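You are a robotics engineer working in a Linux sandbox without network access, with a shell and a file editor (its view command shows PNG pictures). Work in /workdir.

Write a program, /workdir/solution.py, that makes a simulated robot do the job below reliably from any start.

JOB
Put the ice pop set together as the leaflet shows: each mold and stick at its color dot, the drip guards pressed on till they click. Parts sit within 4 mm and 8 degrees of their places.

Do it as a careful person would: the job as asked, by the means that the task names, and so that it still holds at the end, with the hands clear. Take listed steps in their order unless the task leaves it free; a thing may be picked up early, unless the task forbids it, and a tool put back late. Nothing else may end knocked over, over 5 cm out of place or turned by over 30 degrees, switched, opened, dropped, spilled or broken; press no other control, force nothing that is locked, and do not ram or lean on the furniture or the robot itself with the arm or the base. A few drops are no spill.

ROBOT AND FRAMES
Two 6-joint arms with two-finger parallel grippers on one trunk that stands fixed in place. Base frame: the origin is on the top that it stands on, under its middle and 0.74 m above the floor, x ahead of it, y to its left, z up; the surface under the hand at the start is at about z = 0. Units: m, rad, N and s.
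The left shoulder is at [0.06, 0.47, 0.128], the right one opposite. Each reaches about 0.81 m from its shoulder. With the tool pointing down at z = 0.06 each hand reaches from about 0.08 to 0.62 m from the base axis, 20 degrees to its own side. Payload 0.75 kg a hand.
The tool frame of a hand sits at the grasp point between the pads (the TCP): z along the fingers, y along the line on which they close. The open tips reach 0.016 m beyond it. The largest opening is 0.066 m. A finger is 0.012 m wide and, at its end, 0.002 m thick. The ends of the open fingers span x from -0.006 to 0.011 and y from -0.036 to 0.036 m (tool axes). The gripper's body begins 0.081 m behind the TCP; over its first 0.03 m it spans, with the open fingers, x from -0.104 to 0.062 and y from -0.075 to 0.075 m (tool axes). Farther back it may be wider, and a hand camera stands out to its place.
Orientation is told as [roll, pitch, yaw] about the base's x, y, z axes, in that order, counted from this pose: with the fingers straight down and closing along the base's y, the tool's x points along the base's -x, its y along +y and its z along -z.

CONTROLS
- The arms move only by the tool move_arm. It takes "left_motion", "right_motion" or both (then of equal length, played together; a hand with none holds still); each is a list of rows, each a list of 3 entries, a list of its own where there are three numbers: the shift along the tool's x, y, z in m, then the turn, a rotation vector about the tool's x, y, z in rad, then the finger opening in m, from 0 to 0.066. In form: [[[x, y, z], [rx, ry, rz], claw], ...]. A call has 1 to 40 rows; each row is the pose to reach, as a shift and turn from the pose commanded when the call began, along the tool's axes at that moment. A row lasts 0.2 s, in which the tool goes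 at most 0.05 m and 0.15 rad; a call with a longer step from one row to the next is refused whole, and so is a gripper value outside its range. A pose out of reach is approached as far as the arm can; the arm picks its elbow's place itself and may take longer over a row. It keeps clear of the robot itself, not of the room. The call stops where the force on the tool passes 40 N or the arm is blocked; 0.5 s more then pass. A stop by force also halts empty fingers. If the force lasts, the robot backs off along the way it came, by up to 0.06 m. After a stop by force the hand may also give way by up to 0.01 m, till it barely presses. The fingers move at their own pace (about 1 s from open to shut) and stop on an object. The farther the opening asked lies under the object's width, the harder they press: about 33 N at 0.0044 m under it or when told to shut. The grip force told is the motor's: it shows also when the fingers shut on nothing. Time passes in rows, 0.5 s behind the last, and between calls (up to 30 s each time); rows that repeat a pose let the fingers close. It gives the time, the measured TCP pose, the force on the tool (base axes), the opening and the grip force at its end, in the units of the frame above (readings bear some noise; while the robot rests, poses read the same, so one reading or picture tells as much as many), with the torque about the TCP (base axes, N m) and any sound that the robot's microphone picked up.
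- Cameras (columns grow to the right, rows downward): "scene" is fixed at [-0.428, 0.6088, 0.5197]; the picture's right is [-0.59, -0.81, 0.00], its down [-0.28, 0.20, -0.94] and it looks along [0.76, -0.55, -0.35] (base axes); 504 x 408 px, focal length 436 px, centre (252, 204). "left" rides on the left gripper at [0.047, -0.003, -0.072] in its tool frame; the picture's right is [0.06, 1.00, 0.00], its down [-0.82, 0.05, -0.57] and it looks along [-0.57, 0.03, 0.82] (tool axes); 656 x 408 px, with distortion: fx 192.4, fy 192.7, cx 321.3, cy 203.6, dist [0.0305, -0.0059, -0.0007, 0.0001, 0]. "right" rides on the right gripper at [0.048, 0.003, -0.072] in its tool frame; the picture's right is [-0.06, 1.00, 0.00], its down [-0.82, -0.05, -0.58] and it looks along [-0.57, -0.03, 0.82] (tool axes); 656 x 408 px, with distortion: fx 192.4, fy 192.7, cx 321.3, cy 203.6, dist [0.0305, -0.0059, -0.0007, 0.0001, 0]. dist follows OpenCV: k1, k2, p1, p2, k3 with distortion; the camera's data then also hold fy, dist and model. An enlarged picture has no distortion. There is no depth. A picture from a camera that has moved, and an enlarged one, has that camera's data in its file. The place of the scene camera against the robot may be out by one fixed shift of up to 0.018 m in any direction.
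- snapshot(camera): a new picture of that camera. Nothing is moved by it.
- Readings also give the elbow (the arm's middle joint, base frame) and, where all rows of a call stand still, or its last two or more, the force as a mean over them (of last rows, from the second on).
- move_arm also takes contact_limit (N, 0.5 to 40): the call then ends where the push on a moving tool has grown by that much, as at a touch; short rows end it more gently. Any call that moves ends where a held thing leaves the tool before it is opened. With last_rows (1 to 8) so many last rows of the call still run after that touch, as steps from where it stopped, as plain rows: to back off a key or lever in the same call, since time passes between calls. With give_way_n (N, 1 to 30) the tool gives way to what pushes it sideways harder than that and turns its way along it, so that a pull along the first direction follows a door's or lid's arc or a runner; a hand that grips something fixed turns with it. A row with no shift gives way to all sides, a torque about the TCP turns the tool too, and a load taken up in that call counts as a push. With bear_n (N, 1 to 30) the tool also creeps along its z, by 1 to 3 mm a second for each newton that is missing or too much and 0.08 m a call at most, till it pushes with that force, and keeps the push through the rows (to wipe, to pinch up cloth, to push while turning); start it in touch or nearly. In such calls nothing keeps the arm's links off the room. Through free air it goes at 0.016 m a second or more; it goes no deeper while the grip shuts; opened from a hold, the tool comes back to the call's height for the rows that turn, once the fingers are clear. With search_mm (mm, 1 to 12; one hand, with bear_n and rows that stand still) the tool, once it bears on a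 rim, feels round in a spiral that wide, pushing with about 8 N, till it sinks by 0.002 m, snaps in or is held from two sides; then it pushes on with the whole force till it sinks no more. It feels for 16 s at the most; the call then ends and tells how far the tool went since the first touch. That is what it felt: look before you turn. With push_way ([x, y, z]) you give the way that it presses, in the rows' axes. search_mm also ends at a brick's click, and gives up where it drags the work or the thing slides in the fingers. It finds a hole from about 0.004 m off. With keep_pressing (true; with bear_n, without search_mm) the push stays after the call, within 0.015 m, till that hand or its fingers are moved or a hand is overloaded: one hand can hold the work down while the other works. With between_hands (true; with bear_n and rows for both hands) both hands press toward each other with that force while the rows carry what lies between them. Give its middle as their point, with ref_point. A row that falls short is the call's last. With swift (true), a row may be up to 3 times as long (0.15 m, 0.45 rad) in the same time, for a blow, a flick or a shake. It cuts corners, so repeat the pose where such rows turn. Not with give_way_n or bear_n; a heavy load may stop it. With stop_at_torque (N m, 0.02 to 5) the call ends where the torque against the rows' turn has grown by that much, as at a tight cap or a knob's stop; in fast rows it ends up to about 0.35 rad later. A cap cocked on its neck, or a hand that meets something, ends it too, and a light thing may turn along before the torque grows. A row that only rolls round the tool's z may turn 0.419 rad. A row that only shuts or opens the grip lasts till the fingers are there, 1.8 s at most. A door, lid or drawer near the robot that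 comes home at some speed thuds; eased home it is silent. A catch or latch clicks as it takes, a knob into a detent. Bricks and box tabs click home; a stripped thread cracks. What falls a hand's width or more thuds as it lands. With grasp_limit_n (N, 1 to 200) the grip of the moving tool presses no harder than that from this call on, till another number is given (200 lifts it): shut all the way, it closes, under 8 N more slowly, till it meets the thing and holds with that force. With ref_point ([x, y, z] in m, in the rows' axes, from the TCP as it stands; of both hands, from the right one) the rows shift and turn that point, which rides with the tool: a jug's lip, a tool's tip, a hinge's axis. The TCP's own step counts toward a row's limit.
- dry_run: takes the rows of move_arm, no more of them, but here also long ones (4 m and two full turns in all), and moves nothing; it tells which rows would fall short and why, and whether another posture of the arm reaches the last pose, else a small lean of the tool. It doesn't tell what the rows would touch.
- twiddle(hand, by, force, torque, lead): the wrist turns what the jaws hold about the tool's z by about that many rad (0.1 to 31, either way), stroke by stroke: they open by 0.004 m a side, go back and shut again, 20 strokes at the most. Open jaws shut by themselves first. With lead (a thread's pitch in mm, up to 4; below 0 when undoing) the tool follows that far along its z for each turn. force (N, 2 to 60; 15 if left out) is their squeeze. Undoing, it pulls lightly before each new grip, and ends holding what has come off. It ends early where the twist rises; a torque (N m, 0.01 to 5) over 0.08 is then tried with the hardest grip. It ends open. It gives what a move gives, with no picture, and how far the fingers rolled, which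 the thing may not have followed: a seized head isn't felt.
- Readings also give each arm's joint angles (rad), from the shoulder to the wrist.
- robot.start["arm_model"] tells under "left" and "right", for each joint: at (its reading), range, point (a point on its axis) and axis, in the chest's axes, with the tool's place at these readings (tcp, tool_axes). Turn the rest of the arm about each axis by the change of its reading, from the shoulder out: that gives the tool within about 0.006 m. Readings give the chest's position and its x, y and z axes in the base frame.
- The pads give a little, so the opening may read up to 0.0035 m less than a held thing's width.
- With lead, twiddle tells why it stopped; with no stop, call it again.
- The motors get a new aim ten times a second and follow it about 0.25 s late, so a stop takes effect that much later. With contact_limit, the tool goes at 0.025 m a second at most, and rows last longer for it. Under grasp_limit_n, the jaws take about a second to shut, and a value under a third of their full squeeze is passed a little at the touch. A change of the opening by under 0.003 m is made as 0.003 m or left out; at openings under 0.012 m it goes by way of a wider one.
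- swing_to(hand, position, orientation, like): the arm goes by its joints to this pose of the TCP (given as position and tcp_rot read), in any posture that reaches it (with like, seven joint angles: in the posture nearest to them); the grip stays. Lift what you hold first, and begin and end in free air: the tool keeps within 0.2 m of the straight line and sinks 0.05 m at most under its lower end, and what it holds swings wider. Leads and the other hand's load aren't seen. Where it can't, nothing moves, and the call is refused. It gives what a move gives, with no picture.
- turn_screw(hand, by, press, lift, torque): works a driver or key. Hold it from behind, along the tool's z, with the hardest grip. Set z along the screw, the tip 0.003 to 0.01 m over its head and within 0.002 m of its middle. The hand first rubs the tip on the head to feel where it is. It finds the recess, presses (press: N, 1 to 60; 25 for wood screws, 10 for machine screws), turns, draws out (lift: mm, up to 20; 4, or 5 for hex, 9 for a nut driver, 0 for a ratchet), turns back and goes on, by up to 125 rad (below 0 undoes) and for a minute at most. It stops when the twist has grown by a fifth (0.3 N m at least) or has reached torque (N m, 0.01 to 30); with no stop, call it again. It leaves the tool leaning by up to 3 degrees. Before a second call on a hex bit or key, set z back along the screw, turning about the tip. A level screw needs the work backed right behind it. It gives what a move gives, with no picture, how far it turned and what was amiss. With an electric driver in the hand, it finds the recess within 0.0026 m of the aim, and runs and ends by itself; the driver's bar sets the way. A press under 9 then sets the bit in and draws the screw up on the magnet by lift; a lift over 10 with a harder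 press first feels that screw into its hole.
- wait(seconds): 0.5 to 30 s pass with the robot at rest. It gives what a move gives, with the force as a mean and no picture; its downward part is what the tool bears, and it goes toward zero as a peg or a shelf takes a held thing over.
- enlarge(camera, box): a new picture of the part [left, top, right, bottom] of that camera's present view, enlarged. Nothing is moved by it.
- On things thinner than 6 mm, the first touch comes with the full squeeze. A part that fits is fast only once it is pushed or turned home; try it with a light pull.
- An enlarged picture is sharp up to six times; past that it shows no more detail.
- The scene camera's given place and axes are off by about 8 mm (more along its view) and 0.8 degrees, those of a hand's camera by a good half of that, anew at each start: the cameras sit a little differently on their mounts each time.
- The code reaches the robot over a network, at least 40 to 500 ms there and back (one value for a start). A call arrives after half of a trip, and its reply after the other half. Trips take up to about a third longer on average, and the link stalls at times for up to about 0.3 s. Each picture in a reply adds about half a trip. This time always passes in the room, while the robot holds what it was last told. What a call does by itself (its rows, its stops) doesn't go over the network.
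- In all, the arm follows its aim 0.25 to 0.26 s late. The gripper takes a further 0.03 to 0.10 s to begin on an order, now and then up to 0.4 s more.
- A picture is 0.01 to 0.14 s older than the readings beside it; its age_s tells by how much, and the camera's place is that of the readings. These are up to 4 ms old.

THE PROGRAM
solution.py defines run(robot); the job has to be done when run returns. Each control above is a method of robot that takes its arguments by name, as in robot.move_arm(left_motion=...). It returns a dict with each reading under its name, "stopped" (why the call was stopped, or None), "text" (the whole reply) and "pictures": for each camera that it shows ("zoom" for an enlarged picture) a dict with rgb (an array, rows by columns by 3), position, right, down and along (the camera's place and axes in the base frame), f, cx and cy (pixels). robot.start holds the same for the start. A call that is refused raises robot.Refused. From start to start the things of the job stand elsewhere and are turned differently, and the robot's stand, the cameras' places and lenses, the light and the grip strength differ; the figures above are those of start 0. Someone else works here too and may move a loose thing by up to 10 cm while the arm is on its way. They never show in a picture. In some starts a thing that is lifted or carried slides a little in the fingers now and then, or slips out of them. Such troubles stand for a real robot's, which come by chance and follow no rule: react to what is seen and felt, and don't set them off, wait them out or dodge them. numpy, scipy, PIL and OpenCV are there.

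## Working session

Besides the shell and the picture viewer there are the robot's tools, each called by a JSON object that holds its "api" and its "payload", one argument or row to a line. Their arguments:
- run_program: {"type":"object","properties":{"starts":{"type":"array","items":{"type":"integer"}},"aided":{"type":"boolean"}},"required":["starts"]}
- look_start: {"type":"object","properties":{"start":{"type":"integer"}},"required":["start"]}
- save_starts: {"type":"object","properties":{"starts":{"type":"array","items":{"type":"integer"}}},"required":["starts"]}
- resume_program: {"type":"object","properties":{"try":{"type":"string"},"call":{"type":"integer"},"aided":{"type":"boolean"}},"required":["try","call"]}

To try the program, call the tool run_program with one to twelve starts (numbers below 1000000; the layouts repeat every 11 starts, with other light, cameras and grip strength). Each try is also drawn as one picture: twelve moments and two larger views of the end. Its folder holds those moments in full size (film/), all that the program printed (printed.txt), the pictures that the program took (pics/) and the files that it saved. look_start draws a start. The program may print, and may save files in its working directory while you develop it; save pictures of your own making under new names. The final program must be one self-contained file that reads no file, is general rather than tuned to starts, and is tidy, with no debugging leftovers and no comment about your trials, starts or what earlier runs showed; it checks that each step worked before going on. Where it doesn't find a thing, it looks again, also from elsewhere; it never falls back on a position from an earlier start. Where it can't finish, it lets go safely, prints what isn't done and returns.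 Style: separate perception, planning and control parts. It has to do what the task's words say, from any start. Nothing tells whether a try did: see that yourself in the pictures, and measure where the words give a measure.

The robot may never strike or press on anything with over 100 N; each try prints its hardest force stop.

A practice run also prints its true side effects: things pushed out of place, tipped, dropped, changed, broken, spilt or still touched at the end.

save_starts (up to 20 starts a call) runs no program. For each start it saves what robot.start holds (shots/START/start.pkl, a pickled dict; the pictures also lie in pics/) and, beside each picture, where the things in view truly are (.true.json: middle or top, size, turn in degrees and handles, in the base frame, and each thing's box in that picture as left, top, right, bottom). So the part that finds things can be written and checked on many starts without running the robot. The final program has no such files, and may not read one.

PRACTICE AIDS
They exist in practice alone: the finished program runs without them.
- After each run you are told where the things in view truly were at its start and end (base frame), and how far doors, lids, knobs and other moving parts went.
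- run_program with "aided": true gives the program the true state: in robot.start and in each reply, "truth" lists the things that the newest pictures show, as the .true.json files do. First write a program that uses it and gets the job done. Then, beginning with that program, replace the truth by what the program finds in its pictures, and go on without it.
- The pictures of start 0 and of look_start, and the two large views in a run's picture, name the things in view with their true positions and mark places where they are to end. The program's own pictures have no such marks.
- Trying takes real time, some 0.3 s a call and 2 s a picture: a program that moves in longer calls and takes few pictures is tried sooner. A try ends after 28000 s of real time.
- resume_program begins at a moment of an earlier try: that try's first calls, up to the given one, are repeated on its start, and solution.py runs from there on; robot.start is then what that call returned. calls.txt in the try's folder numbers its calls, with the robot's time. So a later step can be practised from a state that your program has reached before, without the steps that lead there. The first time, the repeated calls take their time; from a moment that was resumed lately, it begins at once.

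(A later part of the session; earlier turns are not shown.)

```bash
cd /workdir; cat src/e_scene.py; cat src/h_control.py
```

```text
CELL = 0.005
CELLS = np.stack(np.meshgrid(np.arange(-0.5, 0.9, CELL), np.arange(-0.9, 0.9, CELL), 0.0, indexing="ij"), -1)[:, :, 0]
FARTHEST = 0.6
TALLEST = 0.27


def without_specks(mask, size):
    """The part of a mask of cells that a disc of this size can sweep."""
    disc = cv2.getStructuringElement(cv2.MORPH_ELLIPSE, (round(size / CELL) | 1,) * 2)
    return cv2.morphologyEx(mask.astype(np.uint8), cv2.MORPH_OPEN, disc) > 0


def signed_distance(mask):
    return CELL * (ndimage.distance_transform_edt(~mask) - ndimage.distance_transform_edt(mask))


def large_patches(mask, area):
    patches, count = ndimage.label(mask)
    return [patches == index for index in 1 + np.flatnonzero(np.bincount(patches.ravel())[1:] * CELL ** 2 > area)]


def cells_under(blocks, margin):
    under = np.zeros(CELLS.shape[:2], bool)
    for block in blocks:
        near = length(CELLS[..., :2] - block.pose[:2, 3]) < length(block.half) + margin
        under[near] |= block.distance(CELLS[near] + (0, 0, block.pose[Z, 3])) < margin
    return under


def cells_shown(view, cells):
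    return view.locate(cells)[2] & (length(cells - view.camera[:3, 3]) < FARTHEST)


class Ground:
    """A map of the table: how far it reaches, where it is bare, where boards lie and where something tall may stand."""

    def __init__(self, views, parts):
        labels = np.array([labels_at(view, unexplained(view, parts), CELLS) * cells_shown(view, CELLS) for view in views])
        seen, table, wood = (labels > DARK).sum(0), (labels == TABLE).sum(0), (labels == WOOD).sum(0)
        feet = cells_under([block for block in FIXED_BLOCKS if block.pose[Z, 3] < 0.05], 0.0)
        surely = np.any([feet] + large_patches(without_specks(table > 0.6 * seen, 0.03), 0.015), 0)
        top, whole = np.zeros((2, *feet.shape), np.uint8)
        outline = cv2.convexHull(np.argwhere(surely.T).astype(np.int32))
        cv2.fillConvexPoly(top, outline, 1)
        cv2.fillConvexPoly(whole, cv2.boxPoints(cv2.minAreaRect(outline)).round().astype(np.int32), 1)
        self.inward = -signed_distance(top > 0)
        bare, wooden = (table > 0.3 * seen) & (self.inward > 0), (wood > 0.3 * seen) & (self.inward > 0)
        self.boards = [block for patch in large_patches(without_specks(wooden, 0.01), 0.012) for block in self.board(patch)]
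        known = bare | wooden | cells_under([block for part in parts for block in part.blocks()] + self.boards, 0.008)
        self.bare = signed_distance(~bare | cells_under(self.boards, 0.0) | feet)
        self.tall = signed_distance(without_specks(~known & (whole > 0) & (signed_distance(feet) > 0.03), 0.035)) - 0.01
        self.open = ~without_specks(~known, 0.13) & (self.inward > 0) & ~feet

    @staticmethod
    def board(patch):
        """The blocks of the board that a wooden patch of cells shows."""
        centre, size, angle = cv2.minAreaRect(CELLS[patch][:, :2].astype(np.float32))
        pose, half = shift(*centre) @ turn(Z, (angle + 90 * (size[X] > size[Y])) * DEG), np.sort(size) / 2
        holders = MOLD_HOLDERS if length(half - MOLD_BOARD_HALF) < min(0.02, length(half - STICK_BOARD_HALF)) else []
        return [Block(pose, (*half, BOARD_TOP), 0.01)] + [Block(pose @ holder, MOLD_HOLDER_HALF) for holder in holders]

    def gaps(self, points):
        """How far the points are from anything tall and from walls, which may stand a little beyond the table."""
        index = np.clip(((points[..., :2] - CELLS[0, 0, :2]) / CELL + 0.5).astype(int), 0, np.array(CELLS.shape[:2]) - 1)
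        row, column = index[..., 0], index[..., 1]
        return np.minimum(self.inward[row, column] + 0.07, np.maximum(self.tall[row, column], points[..., Z] - TALLEST))


class Scene:
    """What is known of the table and of the parts on it."""

    def __init__(self):
        self.parts, self.dots, self.clicked = [], (), set()
        self.ground, self.first_seen, self.riders = None, [], []

    @property
    def stand(self):
        return next((part for part in self.parts if part.shape is STAND), None)

    def others(self, *parts):
        return [part for part in self.parts if part not in parts]

    def blocks(self, *without):
        """The obstacles on the table; a stick that was first seen upright stands in a holder."""
        holders = [Block(shift(*part.pose[:2, 3], STICK_HOLDER_HALF[Z]) @ turn(Z, heading_of(part.pose)), STICK_HOLDER_HALF)
                   for part in self.first_seen if part.shape is STICK and part.pose[Z, Z] > 0.9 and part.pose[Z, 3] < 0.075]
        return self.ground.boards + holders + [block for part in self.others(*without) for block in part.blocks()]

    def colour(self, shape, slot):
        return WHITE if shape is GUARD else self.dots[slot]

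    def missing(self, shape):
        """The colours of the parts of this shape whose place is not known."""
        colours = [self.colour(shape, slot) for slot in range(len(self.dots))]
        for part in self.parts:
            if part.shape is shape:
                colours.remove(part.colour)
        return colours

    def seated(self, shape, slot):
        """The part of this shape that sits at a slot, if any does."""
        return next((part for part in self.parts if part.shape is shape and (part.slot == slot or shape is STAND)), None)

    def seat(self, shape, slot):
        """The pose that a part is to have at a slot, or None while its base is not there."""
        base = self.seated(STEPS[shape].base, slot)
        return None if base is None else base.pose @ seat_on_base(shape, slot)

    def open_seats(self, shape):
        """For each slot that is ready for a part of this shape: the pose that it is to have."""
        return {slot: self.seat(shape, slot) for slot in range(len(self.dots))
                if self.seated(STEPS[shape].base, slot) and not self.seated(shape, slot)}

    def borne_by(self, base):
        """The seated parts that rest on a part, directly or not."""
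        above = list(STEPS)[[STAND, *STEPS].index(base.shape):]
        return [part for part in self.parts
                if part.slot is not None and part.shape in above and (part.slot == base.slot or base.shape is STAND)]

    def move(self, part, pose):
        """Takes in a new pose of a part. What is fixed stays level, and what it bears moves along."""
        change = (levelled(pose, part.pose[Z, 3]) if part.fixed else pose) @ invert(part.pose)
        for moved in [part] + self.borne_by(part):
            moved.pose = change @ moved.pose

    def forget(self, part):
        borne = self.borne_by(part)
        if part.shape is STAND:
            self.riders = [replace(rider, pose=invert(part.pose) @ rider.pose) for rider in borne]
        self.parts = self.others(part, *borne)

    def add(self, part):
        """Takes in a part; if it is where it belongs, it counts as seated from now on."""
        part.slot = None
        if part.shape is STAND:
            part.pose = levelled(part.pose, STAND.half[Z])
            self.parts += [replace(rider, pose=part.pose @ rider.pose) for rider in self.riders]
        else:
            for slot, seat in self.open_seats(part.shape).items():
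                if part.colour == self.colour(part.shape, slot) and sits(part.pose, seat, 4 * MM, 6 * DEG):
                    part.slot, part.pose = slot, levelled(part.pose, seat[Z, 3])
        self.parts.append(part)

    def supports(self, shape):
        """The points on which a part of this shape may rest."""
        points = [CELLS[self.ground.open]]
        if shape is not STAND:
            points += [CELLS[cells_under([block], 0.0) & self.ground.open] + (0, 0, block.pose[Z, 3] + block.half[Z])
                       for block in self.blocks() if block.pose[Z, Z] > 0.99]
            points += [seat[:3, 3] + rounded_outline(0.001, 0.001, 0.001, -shape.half[Z]) for seat in self.open_seats(shape).values()]
        return np.vstack(points)

    def free_spots(self, near, count):
        """Bare places with room round them, the nearest first."""
        spots = CELLS[(self.ground.bare > 0.045) & ~cells_under(self.blocks(), 0.055)]
        spots, chosen = spots[np.argsort(length(spots - near))], []
        while len(spots) and len(chosen) < count:
            chosen.append(spots[0])
            spots = spots[length(spots - spots[0]) > 0.06]
        return np.reshape(chosen, (-1, 3))


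def sits(pose, seat, distance, angle):
    """Whether a part is this near to a pose, either way round."""
    distances, angles = apart(pose, seat @ turn(Z, np.array([0, np.pi])))
    return distances[0] < distance and angles.min() < angle
# ---------------------------------------------------------------------------------------------------------------------
# Control
# ---------------------------------------------------------------------------------------------------------------------


class Trouble(Exception):
    """A step did not work out."""


class Play:
    """Learns how far each joint's aim has to lead the joint, against its sag and against its friction.

    A joint's lead is: a local bias + a constant + sag * load + heading * (friction + growth * |load|).
    """

    def __init__(self, side):
        self.side = side
        self.terms = np.zeros((6, 5))
        self.terms[:, 1:] = 1e-3 * np.array([(0, 0, 2.7, 0), (-3, -3.4, 9, 1.4), (-4, 0, 5.5, 0),
                                             (0, -13, 1.5, 0), (0, -2, 2, 0), (0, 0, 3, 0)])
        spread = np.array([[1, 2, 0, 1, 0], [3, 5, 1, 4, 0.6], [2, 5, 1, 3, 0.6],
                           [1, 2, 2, 1, 0], [2, 3, 2, 2, 0], [1, 2, 0, 2, 0]]) * 1e-3
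        self.doubt = spread[:, :, None] ** 2 * np.eye(5)
        self.noise = np.array([0.7, 1.5, 1.5, 1, 1.5, 1]) * 1e-3

    def factors(self, joints, heading):
        load = gravity_load(self.side, joints)
        return np.stack(np.broadcast_arrays(1.0, 1.0, load, heading, heading * np.abs(load)), -1)

    def lead(self, joints, heading):
        return (self.factors(joints, heading) * self.terms).sum(-1)

    def learn(self, joints, heading, miss, travel):
        """Takes in by how much the joints missed their goal at the end of a move."""
        fading = np.exp(-travel / 0.5)
        self.terms[:, 0] *= fading
        self.doubt[:, 0, :] *= fading
        self.doubt[:, :, 0] *= fading
        self.doubt[:, 0, 0] += self.noise ** 2 * (2 * (1 - fading ** 2) + 0.3)
        factors = self.factors(joints, heading)
        for joint in np.flatnonzero(heading):
            link = self.doubt[joint] @ factors[joint]
            expected = factors[joint] @ link + self.noise[joint] ** 2
            gain = link / max(expected, miss[joint] ** 2 / 6)
            self.terms[joint] += gain * miss[joint]
            self.doubt[joint] -= np.outer(gain, link)


class Link:
    """The calls to the robot and its newest readings."""

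    def __init__(self, robot):
        self.robot, self.readings = robot, robot.start

    def call(self, name, **arguments):
        reply = getattr(self.robot, name)(**arguments)
        if "left_position" in reply:
            self.readings = reply
        return reply


class Arm:
    """Moves one arm by its joint angles as they read."""
    STIFFNESS = np.array([300, 400, 300, 80, 90, 50])

    def __init__(self, link, side):
        self.link, self.side, self.play = link, side, Play(side)
        mount = invert(self.read_pose()) @ camera_pose(link.readings["pictures"][side])
        self.calibration = Calibration(side, mount, Palette())
        self.opening, self.aim, self.heading, self.snaps = WIDEST, None, np.zeros(6), 0

    def read(self, name):
        return np.array(self.link.readings[f"{self.side}_{name}"])

    def read_pose(self):
        return make_pose(Rotation.from_euler("xyz", self.read("tcp_rot")).as_matrix(), self.read("position")) @ POINTING_DOWN

    def joints(self):
        """The joint readings, which are rounded, refined by the reading of the tool's pose."""
        joints = self.read("joint angles")[[0, 1, 3, 4, 5, 6]] * JOINT_SIGNS[self.side]
        read, tool, weights = self.read_pose(), tool_pose(self.side, joints), np.array([5, 5, 5, 1, 1, 1])
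        motion = jacobian(self.side, joints) * weights[:, None]
        miss = np.r_[read[:3, 3] - tool[:3, 3], to_twist(read @ invert(tool))[3:]] * weights
        return joints + np.linalg.solve(motion.T @ motion + np.eye(6), motion.T @ miss)

    def tool(self):
        return self.calibration.tool(self.joints())

    def anchor(self):
        """Sets the commanded pose, from which all rows count, to a known one that holds the arm where it is."""
        joints = self.joints()
        self.aim, self.heading = tool_pose(self.side, joints + self.play.lead(joints, 0)), np.zeros(6)
        angles = Rotation.from_matrix((self.aim @ POINTING_DOWN)[:3, :3]).as_euler("xyz")
        try:
            self.link.call("swing_to", hand=self.side, position=self.aim[:3, 3].tolist(), orientation=angles.tolist(),
                           like=self.read("joint angles").tolist())
        except self.link.robot.Refused:
            self.aim = self.read_pose()

    def send(self, aims):
        """Plays a row for each of these joint aims."""
        if self.aim is None:
            self.anchor()
        poses = [self.aim]
        for pose in tool_pose(self.side, aims):
            distance, angle = apart(poses[-1], pose)
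            count = 1 + int(max(distance / 0.047, angle / 0.14))
            poses.extend(blend(poses[-1], pose, np.arange(1, count + 1) / count))
        for first in range(1, len(poses), 40):
            twists = to_twist(invert(self.aim) @ np.array(poses[first:first + 40]))
            rows = [[twist[:3].tolist(), twist[3:].tolist(), self.opening] for twist in twists]
            reply = self.link.call("move_arm", **{f"{self.side}_motion": rows})
            self.aim = self.aim @ from_twist(twists[-1])
            self.snaps += any(sound in str(reply.get("heard")) for sound in ("snap", "click"))
            if reply["stopped"] or "short by" in reply["text"]:
                self.aim = None
                raise Trouble(f"the {self.side} arm stopped: {reply['stopped'] or 'out of reach'}")

    def follow(self, path, step=0.035, free=True, onward=False):
        """Follows joint angles, about a step a row, to a halt.

        In free air it learns from how it ends. If it is to go onward, the aims stay against the joints' friction.
        """
        start = self.joints()
        path = np.vstack([start, path])
        tools = tool_pose(self.side, path)
        distance, angle = apart(tools[:-1], tools[1:])
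        progress = np.concatenate([[0], np.cumsum(np.maximum(distance / step, angle / min(0.125, 6 * step)) + 1e-9)])
        pace = np.cumsum([0.6] + [1] * int(progress[-1]) + [0.5, 0.15])
        goals = np.stack([np.interp(pace / pace[-1] * progress[-1], progress, angles) for angles in path.T], -1)
        goals, here, headings = np.vstack([goals] + 2 * [goals[-1]]), start, [self.heading]
        for goal in goals:
            moves = np.abs(goal - here) > 4e-4
            headings.append(np.where(moves, np.sign(goal - here), headings[-1]))
            here = np.where(moves, goal, here)
        aims = goals + self.play.lead(goals, np.array(headings[1:]))
        self.send(aims if onward else np.vstack([aims, goals[-1] + self.play.lead(goals[-1], 0)]))
        self.heading = headings[-1] * onward
        if free:
            self.play.learn(goals[-1], headings[-1], goals[-1] - self.joints(), length(goals[-1] - start))

    def glide(self, tool, step=0.008, free=True, onward=True):
        """Takes the tool straight to a pose."""
        distance, angle = apart(self.tool(), tool)
        path = self.calibration.joints(blend(self.tool(), tool, np.linspace(0, 1, 2 + int(max(distance / 0.005, angle / 0.03)))))
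        if joint_room(path).min() < -0.02 or np.abs(np.diff(path, axis=0)).max() > 0.3:
            raise Trouble(f"the {self.side} arm cannot reach that far")
        self.follow(path[1:], step, free, onward)

    def lower(self, tool, depth, point):
        """Takes the tool down to a pose, with a point of its frame well in line before the last `depth`."""
        def miss(height):
            return (place_points(self.tool(), point[None]) - place_points(shift(z=height) @ tool, point[None]))[0]

        for gap in (HOVER, 0.01, 0.007, 0.005, 0.0038, 0.0028):
            self.glide(shift(z=depth + gap) @ tool)
            if gap < 0.006 and length(miss(depth + gap)[:2]) < 0.45 * MM:
                break
        for height in sorted({max(depth - 0.005, 0), 0}, reverse=True):
            self.glide(shift(z=height) @ tool, step=0.004, free=False)
            if miss(height)[Z] > 0.003:
                raise Trouble("the part does not go in")

    def press(self, most):
        """Presses the fingertips straight down, harder and harder, till something snaps; tells whether it did."""
        joints, snaps = self.joints(), self.snaps
        tips = (tool_pose(self.side, joints) @ TIPS)[:3, 3]
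        leverage, aim = jacobian(self.side, joints, tips)[:3].T, joints + self.play.lead(joints, self.heading)
        push = np.zeros(3)
        while self.snaps == snaps and self.read("wrist_force")[Z] < most and push[Z] > -2 * most:
            drift = (tool_pose(self.side, self.joints()) @ TIPS)[:3, 3] - tips
            push -= (*np.clip(500 * drift[:2], -2, 2), np.clip(0.4 * (most - self.read("wrist_force")[Z]), 1.5, 8))
            self.send(np.array([aim + leverage @ push / self.STIFFNESS] * 2))
        return self.snaps > snaps

    def grip(self, opening):
        self.opening = float(opening)
        self.link.call("move_arm", **{f"{self.side}_motion": [[[0, 0, 0], [0, 0, 0], self.opening]]})

    def look(self, box=NEAR_BOX):
        reply = self.link.call("enlarge", camera=self.side, box=list(box))
        return View(reply["pictures"]["zoom"], self.calibration, self.joints(), float(self.read("opening")))


class Arms:
    """Both arms: one is out at a time, while the other waits at its home."""

    def __init__(self, robot):
        link = Link(robot)
        self.by_side = {side: Arm(link, side) for side in SIDES}
        self.scene, self.carried = Scene(), None
        self.planner = Planner(self.scene, {arm.side: arm.calibration for arm in self})

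    def __iter__(self):
        return iter(self.by_side.values())

    def other(self, arm):
        return next(other for other in self if other is not arm)

    def holds(self, arm):
        return self.carried is not None and self.carried.side == arm.side

    def move(self, arm, joints, opening=WIDEST):
        """Takes an arm to a posture, clear of everything; empty fingers open as told."""
        if self.holds(arm):
            part = self.carried.part
            load = Part(part.shape, part.colour, invert(self.carried.grasp)).spheres()
            spheres = np.vstack([hand_spheres(self.carried.width), load])
        else:
            spheres, arm.opening = hand_spheres(opening), opening
        around = self.planner.surroundings(arm.side, other_joints=self.other(arm).joints())
        path = around.route(arm.joints(), joints, spheres) if joint_room(joints) > 0 else None
        if path is None:
            raise Trouble(f"the {arm.side} arm has no free way")
        arm.follow(path)

    def park(self, arm):
        if np.abs(arm.joints() - self.planner.homes[arm.side]).max() > 0.1:
            self.move(arm, self.planner.homes[arm.side])

    def go(self, arm, joints, opening=WIDEST):
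        self.park(self.other(arm))
        self.move(arm, joints, opening)
```

```bash
cd /workdir; cat src/f_planning.py
```

```text
# ---------------------------------------------------------------------------------------------------------------------
# Planning
# ---------------------------------------------------------------------------------------------------------------------

AMPLE = 0.03  # a gap that counts as plenty
OVER_PARTS = 0.145  # a height that clears whatever part stands on the table
APPROACH = 0.045  # the straight stretch before a grip and after a release
HOVER = 0.014  # the height over its entry from which a part goes straight down
PAD = shift(0.003, 0, 0.008)  # the middle of the pads in the tool's frame
TIPS = shift(0.0035, 0, 0.016)
PRESS_OPENING = 0.01
OPEN_HAND = hand_spheres(WIDEST)
OPEN_FINGERS = OPEN_HAND[(OPEN_HAND[:, Z] > -0.1) & (np.abs(OPEN_HAND[:, Y]) > 0.034), :3]


def lowest_point(tools, spheres):
    return (tools[..., Z, :3] @ spheres[:, :3].T - spheres[:, 3]).min(-1) + tools[..., Z, 3]


class Surroundings:
    """What one arm has to keep clear of. Its hand, with what that holds, is given as spheres in the tool's frame."""

    def __init__(self, calibration, blocks, ground):
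        self.calibration, self.ground = calibration, ground
        self.blocks = FIXED_BLOCKS + list(blocks)

    def block_gaps(self, points, radii, blocks=None):
        """For each row of spheres the least gap to the table or a block, up to what counts as ample."""
        radii = np.broadcast_to(radii, points.shape[:-1]).ravel()
        flat = points.reshape(-1, 3)
        gaps = np.minimum(flat[:, Z] - radii, AMPLE) if blocks is None else np.full(len(flat), AMPLE)
        lowest = np.argsort(flat[:, Z])
        x, y, z = flat[lowest].T.copy()
        for block in blocks or self.blocks:
            centre, extent = block.pose[:3, 3], np.abs(block.pose[:3, :3]) @ block.half + radii.max(initial=0) + AMPLE
            below = slice(np.searchsorted(z, centre[Z] + extent[Z]))
            near = lowest[below][(np.abs(x[below] - centre[X]) < extent[X]) & (np.abs(y[below] - centre[Y]) < extent[Y])]
            gaps[near] = np.minimum(gaps[near], block.distance(flat[near]) - radii[near])
        return gaps.reshape(points.shape[:-1]).min(-1)

    def clearance(self, joints, spheres):
        """The least gap of arm and hand in each of these postures."""
        gaps = [np.zeros(0)]
        for first in range(0, joints.size // 6, 500):
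            _, upper, fore, _, _, _, tool = self.calibration.links(joints.reshape(-1, 6)[first:first + 500])
            arm = np.concatenate([place_points(upper, np.linspace((0, 0, 0.2), (0, 0, 0.3), 3)),
                                  place_points(fore, np.linspace((0, 0, 0), (FOREARM, 0, 0), 8))], 1)
            hand = place_points(tool, spheres[:, :3])
            body = place_points(invert(fore) @ tool, BODY_POINTS[BODY_POINTS[:, Z] > -0.14])
            body[..., X] -= np.clip(body[..., X], 0, FOREARM)
            gaps.append(np.min([self.block_gaps(hand, spheres[:, 3]), self.block_gaps(arm, 0.045),
                                2 * self.block_gaps(place_points(tool, OPEN_FINGERS), 0.0, KEEP_OUT),
                                (self.ground.gaps(hand) - spheres[:, 3]).min(-1), 2 * (length(body).min(-1) - 0.035)], 0))
        return np.concatenate(gaps).reshape(joints.shape[:-1])

    def postures(self, tools, gap):
        """The joint angles for those of the tool poses that the open hand can take, high over the parts."""
        joints = self.calibration.joints(tools[lowest_point(tools, OPEN_HAND) > OVER_PARTS])
        joints = joints[joint_room(joints) > 0.1]
        return joints[self.clearance(joints, OPEN_HAND) > gap]

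    def drawbacks(self, way, spheres, costs):
        """Adds to the costs how awkward it is to visit these tool poses in turn; infinite where it cannot be done."""
        tools = np.stack(np.broadcast_arrays(*way), -3)
        lean = np.arccos(np.clip(-tools[..., 0, Z, Z], -1, 1))
        costs = np.where(lean < 70 * DEG, costs + 0.6 * lean, np.inf)
        able = np.isfinite(costs)
        joints = self.calibration.joints(tools[able])
        room = joint_room(joints).min(-1)
        fine = (room > 0.05) & (np.ptp(joints, axis=1).max(-1) < 1.2) & (lowest_point(tools[able][:, 0], spheres) > 0)
        gaps = np.zeros(len(joints))
        gaps[fine] = self.clearance(joints[fine], spheres).min(-1)
        costs[able] += np.where(gaps > 0.3 * MM, 200 * np.maximum(0.005 - gaps, 0) + 20 * np.maximum(0.015 - gaps, 0)
                                + 3 * np.maximum(0.3 - room, 0), np.inf)
        return costs

    def route(self, start, goal, spheres):
        """An arch of joint angles between two postures that keeps clear, and over the parts if it can; else None."""
        ends = np.array([start, goal])
        tools = self.calibration.tool(ends)
        motion = jacobian(self.calibration.side, ends) * np.array([1, 1, 1, 0.15, 0.15, 0.15])[:, None]
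        spread = np.swapaxes(motion, 1, 2) @ np.linalg.inv(motion @ np.swapaxes(motion, 1, 2) + 0.002 * np.eye(6))
        share = np.linspace(0, 1, 14 + int(np.abs(goal - start).max() / 0.06))[:, None]
        end_gaps, end_heights = self.clearance(ends, spheres) - 2 * MM, lowest_point(tools, spheres) - 0.01
        wanted = np.minimum((end_gaps + 0.05 * np.hstack([share, 1 - share])).min(1), 0.02)
        random, options = np.random.default_rng(0), []
        for attempt in range(150):
            rise = np.zeros((2, 6))
            rise[:, Z] = 0.04 * attempt if attempt < 8 else random.uniform(0, 0.35, 2)
            if attempt >= 8:
                rise[:, :2] = random.normal(0, 0.0008 * attempt, (2, 2))
            inner = np.clip(ends + (spread @ rise[..., None])[..., 0], JOINT_LOW + 0.03, JOINT_HIGH - 0.03)
            path = ((1 - share) ** 3 * start + 3 * share * (1 - share) ** 2 * inner[0]
                    + 3 * share ** 2 * (1 - share) * inner[1] + share ** 3 * goal)
            along, gaps = self.calibration.tool(path), self.clearance(path, spheres)
            heights = np.minimum((end_heights + 0.7 * length(along[:, None, :2, 3] - tools[:, :2, 3])).min(1), OVER_PARTS)
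            if gaps.min() > min(0, *end_gaps):
                options.append((max(0, *wanted - gaps) + 0.2 * max(0, *heights - lowest_point(along, spheres)), path))
            if options and min(flaw for flaw, _ in options) <= 1e-4 * max(attempt - 7, 0):
                break
        return min(options, key=lambda option: option[0])[1] if options else None


def arm_blocks(calibration, joints):
    """An arm at rest as obstacles for the other one."""
    shoulder, upper, fore, _, wrist, _, tool = calibration.links(joints)
    bend = (upper @ shift(0, 0, UPPER_ARM[Z] + 0.03))[:3, 3]
    return [Block.rod(shoulder[:3, 3], bend, 0.06), Block.rod(fore[:3, 3], wrist[:3, 3], 0.06),
            Block(tool @ shift(-0.028, 0, -0.115), (0.11, 0.1, 0.14))]


def high_postures(around):
    """Postures with the hand pointing down from over everything, spread over the arm's half of the table."""
    outward = np.sign(SHOULDER[around.calibration.side][Y])
    x, y, roll = combinations(np.arange(-0.2, 0.55, 0.075), outward * np.arange(0, 0.7, 0.075), np.arange(8) * 45 * DEG)
    return around.postures(shift(x, y, TALLEST + 0.045) @ turn(Z, roll) @ POINTING_DOWN, 0.02)


def home_posture(around):
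    """Where an arm waits out of the way of the other."""
    postures = high_postures(around)
    aside = length(around.calibration.tool(postures)[:, :2, 3] - SHOULDER[around.calibration.side][:2] - (0.2, 0))
    return postures[np.argmin(aside + 0.02 * np.abs(postures[:, 5]))]


def survey_posture(around, present, sample, views, focus):
    """The posture whose view adds the most to the views so far, and how much (square metres), by a sample view."""
    cells = CELLS[::5, ::5][around.ground.inward[::5, ::5] > -0.08]
    reaches = {side: length(cells[:, :2] - SHOULDER[side][:2]) for side in SIDES}
    reach = reaches[around.calibration.side]
    cells = cells[(reach > 0.11) & (reach < 0.65) & (reach <= np.min(list(reaches.values()), 0))]
    times = sum((cells_shown(view, cells) for view in views), np.zeros(len(cells)))
    worth = np.maximum(1 - 0.65 * times, 0) * (5 * CELL) ** 2
    if focus is not None:
        worth *= 1 + 10 * np.exp(-(length(cells[:, :2] - focus[:2]) / 0.15) ** 2)
    postures = high_postures(around)
    gains = cells_shown(sample, place_points(sample.camera @ invert(around.calibration.camera(postures)), cells)) @ worth
    best = np.argmax(gains / (3 + np.abs(postures - present).max(1)))
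    return postures[best], gains[best]


def viewing_postures(around, target, distances):
    """Postures all round that have a point in that part of the hand camera's picture which the fingers leave free."""
    distance, lean, heading, roll = combinations(distances, np.array([0, 20, 38, 52]) * DEG, np.arange(8) * 45 * DEG,
                                                 np.arange(12) * 30 * DEG)
    tools = (shift(*target) @ turn(Z, heading) @ turn(Y, lean) @ turn(Z, roll - heading) @ POINTING_DOWN
             @ shift(-0.03, 0, -distance))
    return around.postures(tools[(lean > 0) | (heading == 0)], 0.02)


def calibration_postures(around, stand, count):
    """The postures whose views of the stand together tell the most about the arm's errors."""
    postures = viewing_postures(around, stand[:3, 3], (0.17, 0.23, 0.29))
    slopes = around.calibration.sensitivity(postures, stand) / Sighting.NOISE[:, None]
    gains, chosen = np.swapaxes(slopes, 1, 2) @ slopes, []
    information = np.diag(np.r_[Calibration.SPREAD, 0.01, 0.01, 0.05] ** -2.0)
    for _ in range(min(count, len(postures))):
        best = np.argmax(np.linalg.slogdet(information + gains)[1])
        information, gains[best] = information + gains[best], 0
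        chosen.append(postures[best])
    return chosen


def inspection_posture(around, present, spot, views):
    """A posture with a close and free view of a spot from another side than these views, or None."""
    postures = viewing_postures(around, spot, max(OVER_PARTS + 0.02 - spot[Z], 0.1) + np.array([0, 0.035, 0.07]))
    if not len(postures):
        return None
    rays = around.calibration.camera(postures)[:, :3, 3] - spot
    blocked = around.block_gaps(spot + rays[:, None] * np.linspace(0.2, 1, 12)[:, None], 0.0) < 0.01
    alike = sum(unit(rays) @ unit(view.camera[:3, 3] - spot) > np.cos(30 * DEG) for view in views)
    return postures[np.argmin(0.3 * np.abs(postures - present).max(1) + 6 * length(rays) + 2 * blocked + 3 * alike)]


def grasps_of(shape):
    """For each of the two ways across a part: its width, tool poses in its frame, and their costs."""
    step, sets = STEPS[shape], []
    leans = np.array([0, 180] + [sign * lean for lean in (15, 30, 42, 52, 65, 90, 135) for sign in (-1, 1)]) * DEG
    height, aside, setback, lean, flip = combinations(step.grips, step.asides, step.setbacks, leans, (0, np.pi))
    blocks = Part(shape, WHITE, np.eye(4)).blocks()
    for across, heading, cost in ((X, np.pi / 2, 0.0), (Y, 0.0, step.wide_cost)):
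        poses = (turn(Z, heading + flip) @ shift(aside * shape.half[1 - across], 0, height) @ turn(Y, lean)
                 @ POINTING_DOWN @ invert(PAD) @ shift(z=-setback))
        body = place_points(poses, BODY_POINTS).reshape(-1, 3)
        tips = place_points(poses @ TIPS, np.outer((-0.005, 0, 0.005), (1, 0, 0))).reshape(-1, 3)
        body_gap, tip_gap = [np.min([block.distance(points) for block in blocks], 0).reshape(len(poses), -1).min(1)
                             for points in (body, tips)]
        free = (body_gap > 0.012) & ((tip_gap < -0.0028) | (setback < 0.004))
        out_of_sight = np.maximum(poses[:, Z, X], 0)
        costs = cost + np.abs(aside) + 50 * setback + 20 * (step.grips[0] - height) + step.sight_cost * out_of_sight
        sets.append((2 * shape.half[across], poses[free], costs[free]))
    return sets


GRASPS = {shape: grasps_of(shape) for shape in STEPS}


def opening_for(width):
    return min(width + 0.012, WIDEST)


def lookout(shape, depth, tool):
    """The tool's pose from which the camera shows both the held part and where it is to go."""
    aside, above = STEPS[shape].lookout
    return shift(z=depth + above) @ tool @ shift(-aside)


@dataclass
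class Place:
    """Where a part can be let go: on a base at a slot or, without a base, on the table."""
    offset: np.ndarray
    base: Part = None
    depth: float = 0.0
    drop: float = 0.0

    @property
    def pose(self):
        return self.offset if self.base is None else self.base.pose @ self.offset


@dataclass
class Transfer:
    """A part's way toward a slot in one hand: straight there, or to a rest on the table."""
    part: Part
    slot: int
    side: str
    width: float
    grasp: np.ndarray
    rest: Place
    cost: float


class Planner:
    """Chooses arms, grips and places."""
    EASY = 3.0  # a cost up to which no other way is sought
    DETOUR = 1.0
    DEAD_END = 12.0  # the cost of a rest from which no single transfer leads on

    def __init__(self, scene, calibrations):
        self.scene, self.calibrations, self.homes = scene, calibrations, {}
        self.random, self.troubles = np.random.default_rng(0), 0

    def surroundings(self, side, *without, other_joints=None):
        other = SIDES[1 - SIDES.index(side)]
        other_arm = arm_blocks(self.calibrations[other], self.homes[other] if other_joints is None else other_joints)
        return Surroundings(self.calibrations[side], self.scene.blocks(*without) + other_arm, self.scene.ground)

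    def whim(self, costs):
        """Varies the costs after troubles, so that the same thing is not tried over and over."""
        return costs + self.random.uniform(0, 0.3 * min(self.troubles, 4), np.shape(costs))

    def seats(self, shape, slot):
        step, base = STEPS[shape], self.scene.seated(STEPS[shape].base, slot)
        return [Place(seat_on_base(shape, slot) @ shift(z=drop) @ turn(Z, flip), base, step.depth - drop, drop)
                for drop in step.drops for flip in (0, np.pi) if base]

    def rests(self, shape, near, way):
        axis, angle = way
        return [Place(shift(*spot) @ turn(Z, heading * DEG) @ shape.resting(turn(axis, angle * DEG)))
                for spot in self.scene.free_spots(near, 8) for heading in range(0, 360, 30)]

    def pick_costs(self, side, part, poses, width, grasps, costs):
        """The costs of gripping a part in each of the poses (rows) with each of the grasps (columns)."""
        tools = poses[:, None] @ grasps
        way = [tools, tools @ shift(z=-APPROACH), shift(z=STEPS[part.shape].lift) @ tools]
        return self.surroundings(side, part).drawbacks(way, hand_spheres(opening_for(width)), costs)

    def put_costs(self, side, part, places, width, grasps, costs):
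        """The costs of setting a part down in each of the places (rows) with each of the grasps (columns)."""
        tools = np.array([place.pose for place in places])[:, None] @ grasps
        depths, drops = np.array([[(place.depth, place.drop)] for place in places]).transpose(2, 0, 1)
        way = [tools, tools @ shift(z=-APPROACH), shift(z=depths + HOVER) @ tools, lookout(part.shape, depths, tools)]
        return self.surroundings(side, part).drawbacks(way, hand_spheres(opening_for(width)), costs + 40 * drops)

    def legs(self, part, slot):
        """For each arm and way across the part: the grasps with their costs where it lies and at its seat."""
        for side, (width, grasps, costs) in itertools.product(SIDES, GRASPS[part.shape]):
            yield (side, width, grasps, self.pick_costs(side, part, part.pose[None], width, grasps, self.whim(costs))[0],
                   self.put_costs(side, part, self.seats(part.shape, slot), width, grasps, costs).min(0))

    def direct(self, part, slot):
        options = []
        for side, width, grasps, pick, put in self.legs(part, slot):
            best = np.argmin(pick + put)
            options.append(Transfer(part, slot, side, width, grasps[best], None, pick[best] + put[best]))
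        return min(options, key=lambda option: option.cost)

    def detour(self, part, slot):
        """The first half of the best way by a rest on the table."""
        legs, options = list(self.legs(part, slot)), []
        for way in STEPS[part.shape].rests:
            rests = self.rests(part.shape, (part.pose[:3, 3] + self.scene.seat(part.shape, slot)[:3, 3]) / 2, way)
            if not rests or any(option.cost < self.DEAD_END / 2 for option in options):
                break
            poses = np.array([rest.pose for rest in rests])
            onward = self.DEAD_END - 2 * poses[:, Z, Z]
            for side, width, grasps, _, put in legs:
                best = np.argsort(put)[:16]
                onward = np.minimum(onward, self.pick_costs(side, part, poses, width, grasps[best], put[best]).min(1))
            for side, width, grasps, pick, _ in legs:
                best = np.argsort(pick)[:40]
                costs = self.put_costs(side, part, rests, width, grasps[best], pick[best] + self.DETOUR + onward[:, None] / 2)
                row, column = np.unravel_index(np.argmin(costs), costs.shape)
                options.append(Transfer(part, slot, side, width, grasps[best[column]], rests[row], costs[row, column]))
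        return options

    def next_transfer(self, shape):
        """The most awkward of the easy transfers, as it would only get harder; failing that the best of all, or None."""
        tasks = [[(part, slot) for part in self.scene.parts
                  if part.shape is shape and part.colour == self.scene.colour(shape, slot) and not part.fixed]
                 for slot in self.scene.open_seats(shape)]
        options = [min((self.direct(*task) for task in choices), key=lambda option: option.cost)
                   for choices in tasks if choices]
        if any(option.cost < self.EASY for option in options):
            return max((option for option in options if option.cost < self.EASY), key=lambda option: option.cost)
        for task in itertools.chain(*tasks):
            options += self.detour(*task)
            if min(option.cost for option in options) < self.DEAD_END / 2:
                break
        return min((option for option in options if np.isfinite(option.cost)), key=lambda option: option.cost, default=None)

    def place_for(self, transfer, seat_allowed):
        """The best place for a held part, as it sits in the hand: its seat, the planned rest or any other; or None."""
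        part = transfer.part
        choices = [self.seats(part.shape, transfer.slot)] if seat_allowed and transfer.rest is None else []
        choices += [[transfer.rest]] if transfer.rest else []
        choices = itertools.chain(choices, (self.rests(part.shape, self.scene.stand.pose[:3, 3], way)
                                            for way in STEPS[part.shape].rests))
        for places in filter(None, choices):
            costs = self.put_costs(transfer.side, part, places, transfer.width, transfer.grasp[None], 0.0)[:, 0]
            if np.isfinite(costs.min()):
                return places[np.argmin(costs)]
        return None

    def press(self, guard, handy):
        """An arm and a pose of its tool in the guard's frame with the fingertips on the guard's floor, or None."""
        heading, lean = combinations(np.arange(4) * np.pi / 2, np.array([0, -12, 12, -24, 24]) * DEG)
        poses = (shift(z=TRAY_FLOOR + 0.0065 * np.abs(np.sin(lean))) @ turn(Z, heading) @ turn(Y, lean)
                 @ POINTING_DOWN @ invert(TIPS))
        way = [guard.pose @ poses, shift(z=APPROACH) @ guard.pose @ poses]
        costs = np.array([self.surroundings(side, guard).drawbacks(way, hand_spheres(PRESS_OPENING),
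                                                                   self.whim(np.abs(lean) + 0.4 * (side != handy)))
                          for side in SIDES])
        side, best = np.unravel_index(np.argmin(costs), costs.shape)
        return (SIDES[side], poses[best]) if np.isfinite(costs.min()) else None
```

```bash
cd /workdir; cat src/j_job.py
```

```text
# ---------------------------------------------------------------------------------------------------------------------
# The job
# ---------------------------------------------------------------------------------------------------------------------


class Scout:
    """Takes the cameras round to map the table, to calibrate the arms and to find the parts."""

    def __init__(self, arms):
        self.arms, self.scene, self.planner = arms, arms.scene, arms.planner
        self.views = []  # those since something last moved
        self.map_views, self.samples, self.mapping, self.focus, self.lost = [], {}, True, None, {}

    def look(self, arm, box=NEAR_BOX):
        view = arm.look(box)
        self.views.append(view)
        if self.mapping:
            self.map_views.append(view)
        if box == WIDE_BOX:
            self.samples[arm.side] = view
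        return view

    def chart(self, finger_margin=1.5 * MM):
        """Draws the map anew, with the colours and the cameras' places as they are now known."""
        for arm in self.arms:
            arm.calibration.palette = Palette([view for view in self.map_views if view.calibration is arm.calibration])
        for view in self.map_views:
            view.update(finger_margin)
        self.scene.ground = Ground(self.map_views, self.scene.first_seen)

    def choose_homes(self):
        for arm in self.arms:
            self.planner.homes[arm.side] = home_posture(Surroundings(arm.calibration, [], self.scene.ground))

    def map_table(self):
        for arm in self.arms:
            self.look(arm, WIDE_BOX)
        self.chart(5 * MM)
        self.choose_homes()
        for _ in self.survey(list(self.views)):
            self.chart(5 * MM)

    def by_nearness(self, point):
        return sorted(self.arms, key=lambda arm: length(SHOULDER[arm.side] - point))

    def survey(self, views):
        """Adds wide views to these till they cover the table; yields after each."""
        for arm in self.arms if self.focus is None else self.by_nearness(self.focus):
            for _ in range(12):
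                posture, gain = survey_posture(self.planner.surroundings(arm.side), arm.joints(), self.samples[arm.side],
                                               views, self.focus)
                if gain < 0.008:
                    break
                self.arms.go(arm, posture)
                views.append(self.look(arm, WIDE_BOX))
                yield

    def calibrate(self):
        """Calibrates both arms on views of the stand, and reads its dots."""
        stand, sightings = self.scene.stand, []
        for arm in self.by_nearness(self.views[-1].camera[:3, 3]):
            postures = calibration_postures(self.planner.surroundings(arm.side), stand.pose, 7)
            while postures:
                postures.sort(key=lambda posture: -np.abs(posture - arm.joints()).max())
                self.arms.go(arm, postures.pop())
                view = self.look(arm)
                view.update(5 * MM)
                fit = sight_stand(view, stand.pose)
                if fit.quality > 0.65:
                    sightings.append(Sighting(view, fit))
                    stand.pose = calibrate([each.calibration for each in self.arms], sightings)
            if sum(sighting.view.calibration is arm.calibration and sighting.misfit < 6 for sighting in sightings) < 4:
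                self.lose(stand)
                raise Trouble("the views of the stand do not agree")
        self.scene.first_seen = [Part(STAND, WHITE, stand.pose)]
        self.chart()
        self.choose_homes()
        self.scene.dots = read_dots(stand.pose, [sighting.view for sighting in sightings])

    def close_views(self, spot, count):
        """So many close views of a spot from different sides, recent ones as far as there are any."""
        views = []
        for view in self.views[::-1]:
            ray = view.camera[:3, 3] - spot
            shown = view.locate(spot + rounded_outline(0.035, 0.035, 0.035, 0, 2))[2].all() and length(ray) < 0.3
            if shown and all(unit(ray) @ unit(other.camera[:3, 3] - spot) < np.cos(22 * DEG) for other in views):
                views.append(view)
        for arm in self.by_nearness(spot):
            while len(views) < count:
                posture = inspection_posture(self.planner.surroundings(arm.side), arm.joints(), spot, views)
                if posture is None:
                    break
                self.arms.go(arm, posture)
                views.append(self.look(arm))
        return views[:max(count, 3)]

    def examine(self, shape, colour, spot):
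        """The pose of such a part at a spot, if close views show one."""
        supports = self.scene.supports(shape)
        for count, least in ((2, 0.76), (3, 0.7), (4, 0.64)):
            views = self.close_views(spot, count)
            if shape is STAND:
                fits = [sight_stand(view, Finder(shape, colour, [view], self.scene.parts).identify(supports, spot).pose)
                        for view in views]
                fit = max(fits, key=lambda fit: fit.quality, default=Fit(None))
            else:
                fit = Finder(shape, colour, views, self.scene.parts).identify(supports, spot)
            if fit.quality > least and fit.agreement > 0.45 and fit.support > 60:
                return fit.pose
            if fit.agreement < 0.4:
                break
        return None

    def find(self, shape, colour, rounds=2):
        """Looks for a part where it was lost, in the recent views and then, round after round, all over the table."""
        if (shape, colour) in self.lost and self.take_in(shape, colour, self.lost.pop((shape, colour))):
            return True
        for round_ in range(rounds + 1):
            if round_:
                self.views = []
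            tried = []
            for _ in self.survey([]) if round_ else [None] * bool(self.views):
                for spot in Finder(shape, colour, self.views, self.scene.parts).spots(self.scene.supports(shape))[:3]:
                    if all(length(spot - other) > 0.02 for other in tried):
                        tried.append(spot)
                        if self.take_in(shape, colour, spot):
                            return True
        return False

    def take_in(self, shape, colour, spot):
        pose = self.examine(shape, colour, spot)
        if pose is not None:
            self.scene.add(Part(shape, colour, pose))
            self.scene.first_seen.append(Part(shape, colour, pose))
        return pose is not None

    def take_stock(self, shapes, rounds):
        """Finds the missing parts of these shapes."""
        missing = [(shape, colour) for shape in shapes for colour in self.scene.missing(shape)]
        if any([self.find(shape, colour, rounds) for shape, colour in missing]):
            self.scene.ground = Ground(self.map_views, self.scene.first_seen)

    def lose(self, part):
        """Forgets a part that is not where it was thought to be, and all views that may show it there."""
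        self.scene.forget(part)
        self.views, self.focus = [], part.pose[:3, 3]
        self.lost[part.shape, part.colour] = self.focus

    def confirm(self, part, view, held=()):
        """Refines a part's pose in a view; if it is not there, that is trouble."""
        fit = refit(part, view, [other for other in self.scene.others(part) if other.shape is not STAND] + list(held))
        if fit.quality < 0.55 or fit.filled < 0.4:
            self.lose(part)
            raise Trouble(f"the {describe(part.shape, part.colour)} is not where it was")
        self.scene.move(part, fit.pose)


class Worker:
    """Picks parts up, sets them down and presses guards home."""

    def __init__(self, arms, scout):
        self.arms, self.scout, self.scene, self.planner = arms, scout, arms.scene, arms.planner

    def pick(self, transfer):
        arm, part = self.arms.by_side[transfer.side], transfer.part
        planned = part.pose
        self.arms.go(arm, arm.calibration.joints(planned @ transfer.grasp @ shift(z=-APPROACH)), opening_for(transfer.width))
        self.scout.confirm(part, arm.look())
        cost = self.planner.pick_costs(arm.side, part, part.pose[None], transfer.width, transfer.grasp[None], 0.0)
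        if not sits(part.pose, planned, 5 * MM, 7 * DEG) or np.isinf(cost).all():
            return
        self.scout.views, self.scout.mapping = [], False
        try:
            for gap in (0.03, 0.008, 0.0):
                arm.glide(part.pose @ transfer.grasp @ shift(z=-gap), free=gap > 0)
            arm.grip(0)
            if not 0.7 * transfer.width < arm.read("opening") < transfer.width + 0.003:
                raise Trouble(f"the fingers missed the {describe(part.shape, part.colour)}")
        except Trouble:
            self.let_go(arm, opening_for(transfer.width))
            self.scout.lose(part)
            raise
        self.scene.forget(part)
        self.arms.carried = transfer
        arm.glide(shift(z=STEPS[part.shape].lift) @ arm.tool(), step=0.005)
        self.check_hold()

    def let_go(self, arm, opening):
        arm.grip(opening)
        arm.glide(arm.tool() @ shift(z=-APPROACH), onward=False)

    def check_hold(self):
        """Notices if the held part has slipped out."""
        transfer = self.arms.carried
        arm = self.arms.by_side[transfer.side]
        if arm.read("opening") < 0.7 * transfer.width:
            self.arms.carried, self.scout.views, self.scout.focus = None, [], arm.tool()[:3, 3]
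            raise Trouble(f"the {describe(transfer.part.shape, transfer.part.colour)} slipped out")

    def measure_hold(self, arm, hiders=()):
        """Finds how the part sits in the hand; returns the view."""
        self.check_hold()
        transfer, view = self.arms.carried, arm.look()
        part, tool = transfer.part, arm.calibration.tool(view.joints)
        part.pose = tool @ invert(transfer.grasp)
        fit = fit_in_hand(view, part, tool @ PAD, hiders)
        if fit.quality < 0.5:
            raise Trouble(f"the {describe(part.shape, part.colour)} does not show well in the hand")
        part.pose, transfer.grasp = fit.pose, invert(fit.pose) @ tool
        return view

    def check_place(self, place, view, part):
        if place.base is None:
            ring = place.pose[:3, 3] * (1, 1, 0) + np.vstack([rounded_outline(r, r, r, 0) for r in (0.02, 0.04)])
            labels = labels_at(view, unexplained(view, [part]), ring)
            if (labels >= RED).sum() > 2:
                self.scene.ground.bare[length(CELLS - place.pose[:3, 3]) < 0.08] = 0
                self.arms.carried.rest = None
                raise Trouble("the place on the table is taken")
        else:
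            for base in dict.fromkeys([self.scene.stand, place.base]):
                self.scout.confirm(base, view, [part])

    def put(self, seat_allowed=True):
        transfer = self.arms.carried
        arm, part, place = self.arms.by_side[transfer.side], transfer.part, self.planner.place_for(transfer, seat_allowed)
        if place is None:
            raise Trouble(f"there is no place for the {describe(part.shape, part.colour)} as it is held")
        planned = place.pose @ transfer.grasp
        self.arms.go(arm, arm.calibration.joints(lookout(part.shape, place.depth, planned)))
        self.check_place(place, self.measure_hold(arm), part)
        tool = place.pose @ transfer.grasp
        if not sits(tool, planned, 8 * MM, 6 * DEG):
            return
        self.scout.views = []
        try:
            arm.lower(tool, place.depth, (invert(transfer.grasp) @ shift(z=-part.shape.half[Z]))[:3, 3])
            self.measure_hold(arm, self.scene.parts)
            if not sits(part.pose, place.pose, 3 * MM, 5 * DEG):
                raise Trouble(f"the {describe(part.shape, part.colour)} does not sit right")
        except Trouble:
            arm.glide(shift(z=max(tool[Z, 3] + place.depth + HOVER - arm.tool()[Z, 3], 0)) @ arm.tool(), step=0.005)
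            raise
        part.pose, self.arms.carried = shift(z=-place.drop) @ part.pose, None
        self.scene.add(part)
        self.scene.clicked -= {transfer.slot} if part.shape is GUARD and place.base else set()
        self.let_go(arm, opening_for(transfer.width))
        self.scout.confirm(part, arm.look())

    def press(self, slot, handy):
        guard = self.scene.seated(GUARD, slot)
        plan = self.planner.press(guard, handy)
        if plan is None:
            raise Trouble("no hand can press the guard")
        arm, touch = self.arms.by_side[plan[0]], plan[1]
        self.arms.go(arm, arm.calibration.joints(shift(z=APPROACH) @ guard.pose @ touch), PRESS_OPENING)
        view = arm.look()
        for part in (self.scene.stand, guard):
            self.scout.confirm(part, view)
        try:
            for gap in (0.014, 0.004, -0.0005):
                arm.glide(shift(z=gap) @ guard.pose @ touch, free=gap > 0)
            if not arm.press(PRESS_FORCE):
                raise Trouble("the guard did not click")
            self.scene.clicked.add(slot)
        finally:
            arm.glide(shift(z=APPROACH) @ guard.pose @ touch, onward=False)

    def give_up_part(self):
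        """Lowers what is held onto the nearest bare place and lets go of it."""
        transfer = self.arms.carried
        arm = self.arms.by_side[transfer.side]
        tool, load = arm.tool(), Part(transfer.part.shape, WHITE, invert(transfer.grasp)).spheres()
        height = lowest_point(tool, np.vstack([load, hand_spheres(transfer.width)]))
        for spot in self.scene.free_spots(tool[:3, 3], 8):
            low = shift(*(spot[:2] - tool[:2, 3]), -height) @ tool
            if joint_room(arm.calibration.joints(shift(z=np.array([0, 0.05])) @ low)).min() > 0.05:
                self.arms.go(arm, arm.calibration.joints(shift(z=0.05) @ low))
                arm.glide(low, free=False)
                self.arms.carried = None
                return self.let_go(arm, opening_for(transfer.width))


PRESS_FORCE = 35.0


def describe(shape, colour):
    return f"{COLOUR_NAMES[colour]} {shape.name}" if colour in COLOUR_NAMES else shape.name


class Job:
    """Goes through the leaflet's steps, always on from what is known to be done."""
    MOST_MOVES, MOST_TROUBLES = 120, 25

    def __init__(self, robot):
        self.arms = Arms(robot)
        self.scene, self.planner = self.arms.scene, self.arms.planner
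        self.scout = Scout(self.arms)
        self.worker = Worker(self.arms, self.scout)
        self.mapped, self.checked, self.handy, self.presses = False, False, SIDES[0], [0] * 4

    def unfinished(self, shape):
        return [slot for slot in range(4) if not self.scene.seated(shape, slot)]

    def advance(self):
        """Does the next thing; tells whether there is any point in going on."""
        scene = self.scene
        if not self.mapped:
            self.scout.map_table()
            self.mapped = True
        if scene.stand is None:
            return self.scout.find(STAND, WHITE)
        if not scene.dots:
            self.scout.calibrate()
        if self.scout.mapping:
            self.scout.take_stock((MOLD, STICK, GUARD), rounds=0)
        if self.arms.carried:
            self.worker.put()
            return True
        for slot in range(4):
            if scene.seated(GUARD, slot) and slot not in scene.clicked and self.presses[slot] < 3:
                self.presses[slot] += 1
                self.worker.press(slot, self.handy)
                return True
        for shape in STEPS:
            if self.unfinished(shape):
                self.checked = False
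                self.scout.take_stock([shape], rounds=2)
                transfer = self.planner.next_transfer(shape)
                if transfer is not None:
                    self.handy = transfer.side
                    self.worker.pick(transfer)
                return transfer is not None or not self.unfinished(shape)
        self.checked, checked = True, self.checked
        if not checked:
            self.check_set()
        return not checked

    def check_set(self):
        """Looks the finished set over."""
        view = self.scout.close_views(self.scene.stand.pose[:3, 3] + (0, 0, 0.09), 1)[0]
        for part in [self.scene.stand] + [part for part in self.scene.parts if part.shape is STICK]:
            if view.locate(place_points(part.pose, part.shape.corners))[2].mean() > 0.9:
                self.scout.confirm(part, view)

    def assemble(self):
        for _ in range(self.MOST_MOVES):
            try:
                if self.arms.carried:
                    self.arms.by_side[self.arms.carried.side].grip(0)
                    self.worker.check_hold()
                if self.planner.troubles >= self.MOST_TROUBLES or not self.advance():
                    break
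            except Trouble as trouble:
                print(f"Trouble: {trouble}.")
                self.planner.troubles += 1

    def withdraw(self):
        """Sets down what is still held and takes both hands clear."""
        steps = [self.worker.give_up_part] if self.arms.carried else []
        for step in steps + [lambda arm=arm: self.arms.park(arm) for arm in self.arms if self.planner.homes]:
            try:
                step()
            except Trouble as trouble:
                print(f"Trouble: {trouble}.")

    def shortfalls(self):
        if self.scene.stand is None or not self.scene.dots:
            return ["the stand was not found"]
        names = [COLOUR_NAMES[colour] for colour in self.scene.dots]
        return ([f"no {shape.name} sits at the {names[slot]} dot" for shape in STEPS for slot in self.unfinished(shape)]
                + [f"no click was heard at the {names[slot]} dot" for slot in range(4) if slot not in self.scene.clicked])


def run(robot):
    job = Job(robot)
    job.assemble()
    job.withdraw()
    shortfalls = job.shortfalls()
    print(f"Not done: {'; '.join(shortfalls)}." if shortfalls else "The ice pop set is put together.")
```

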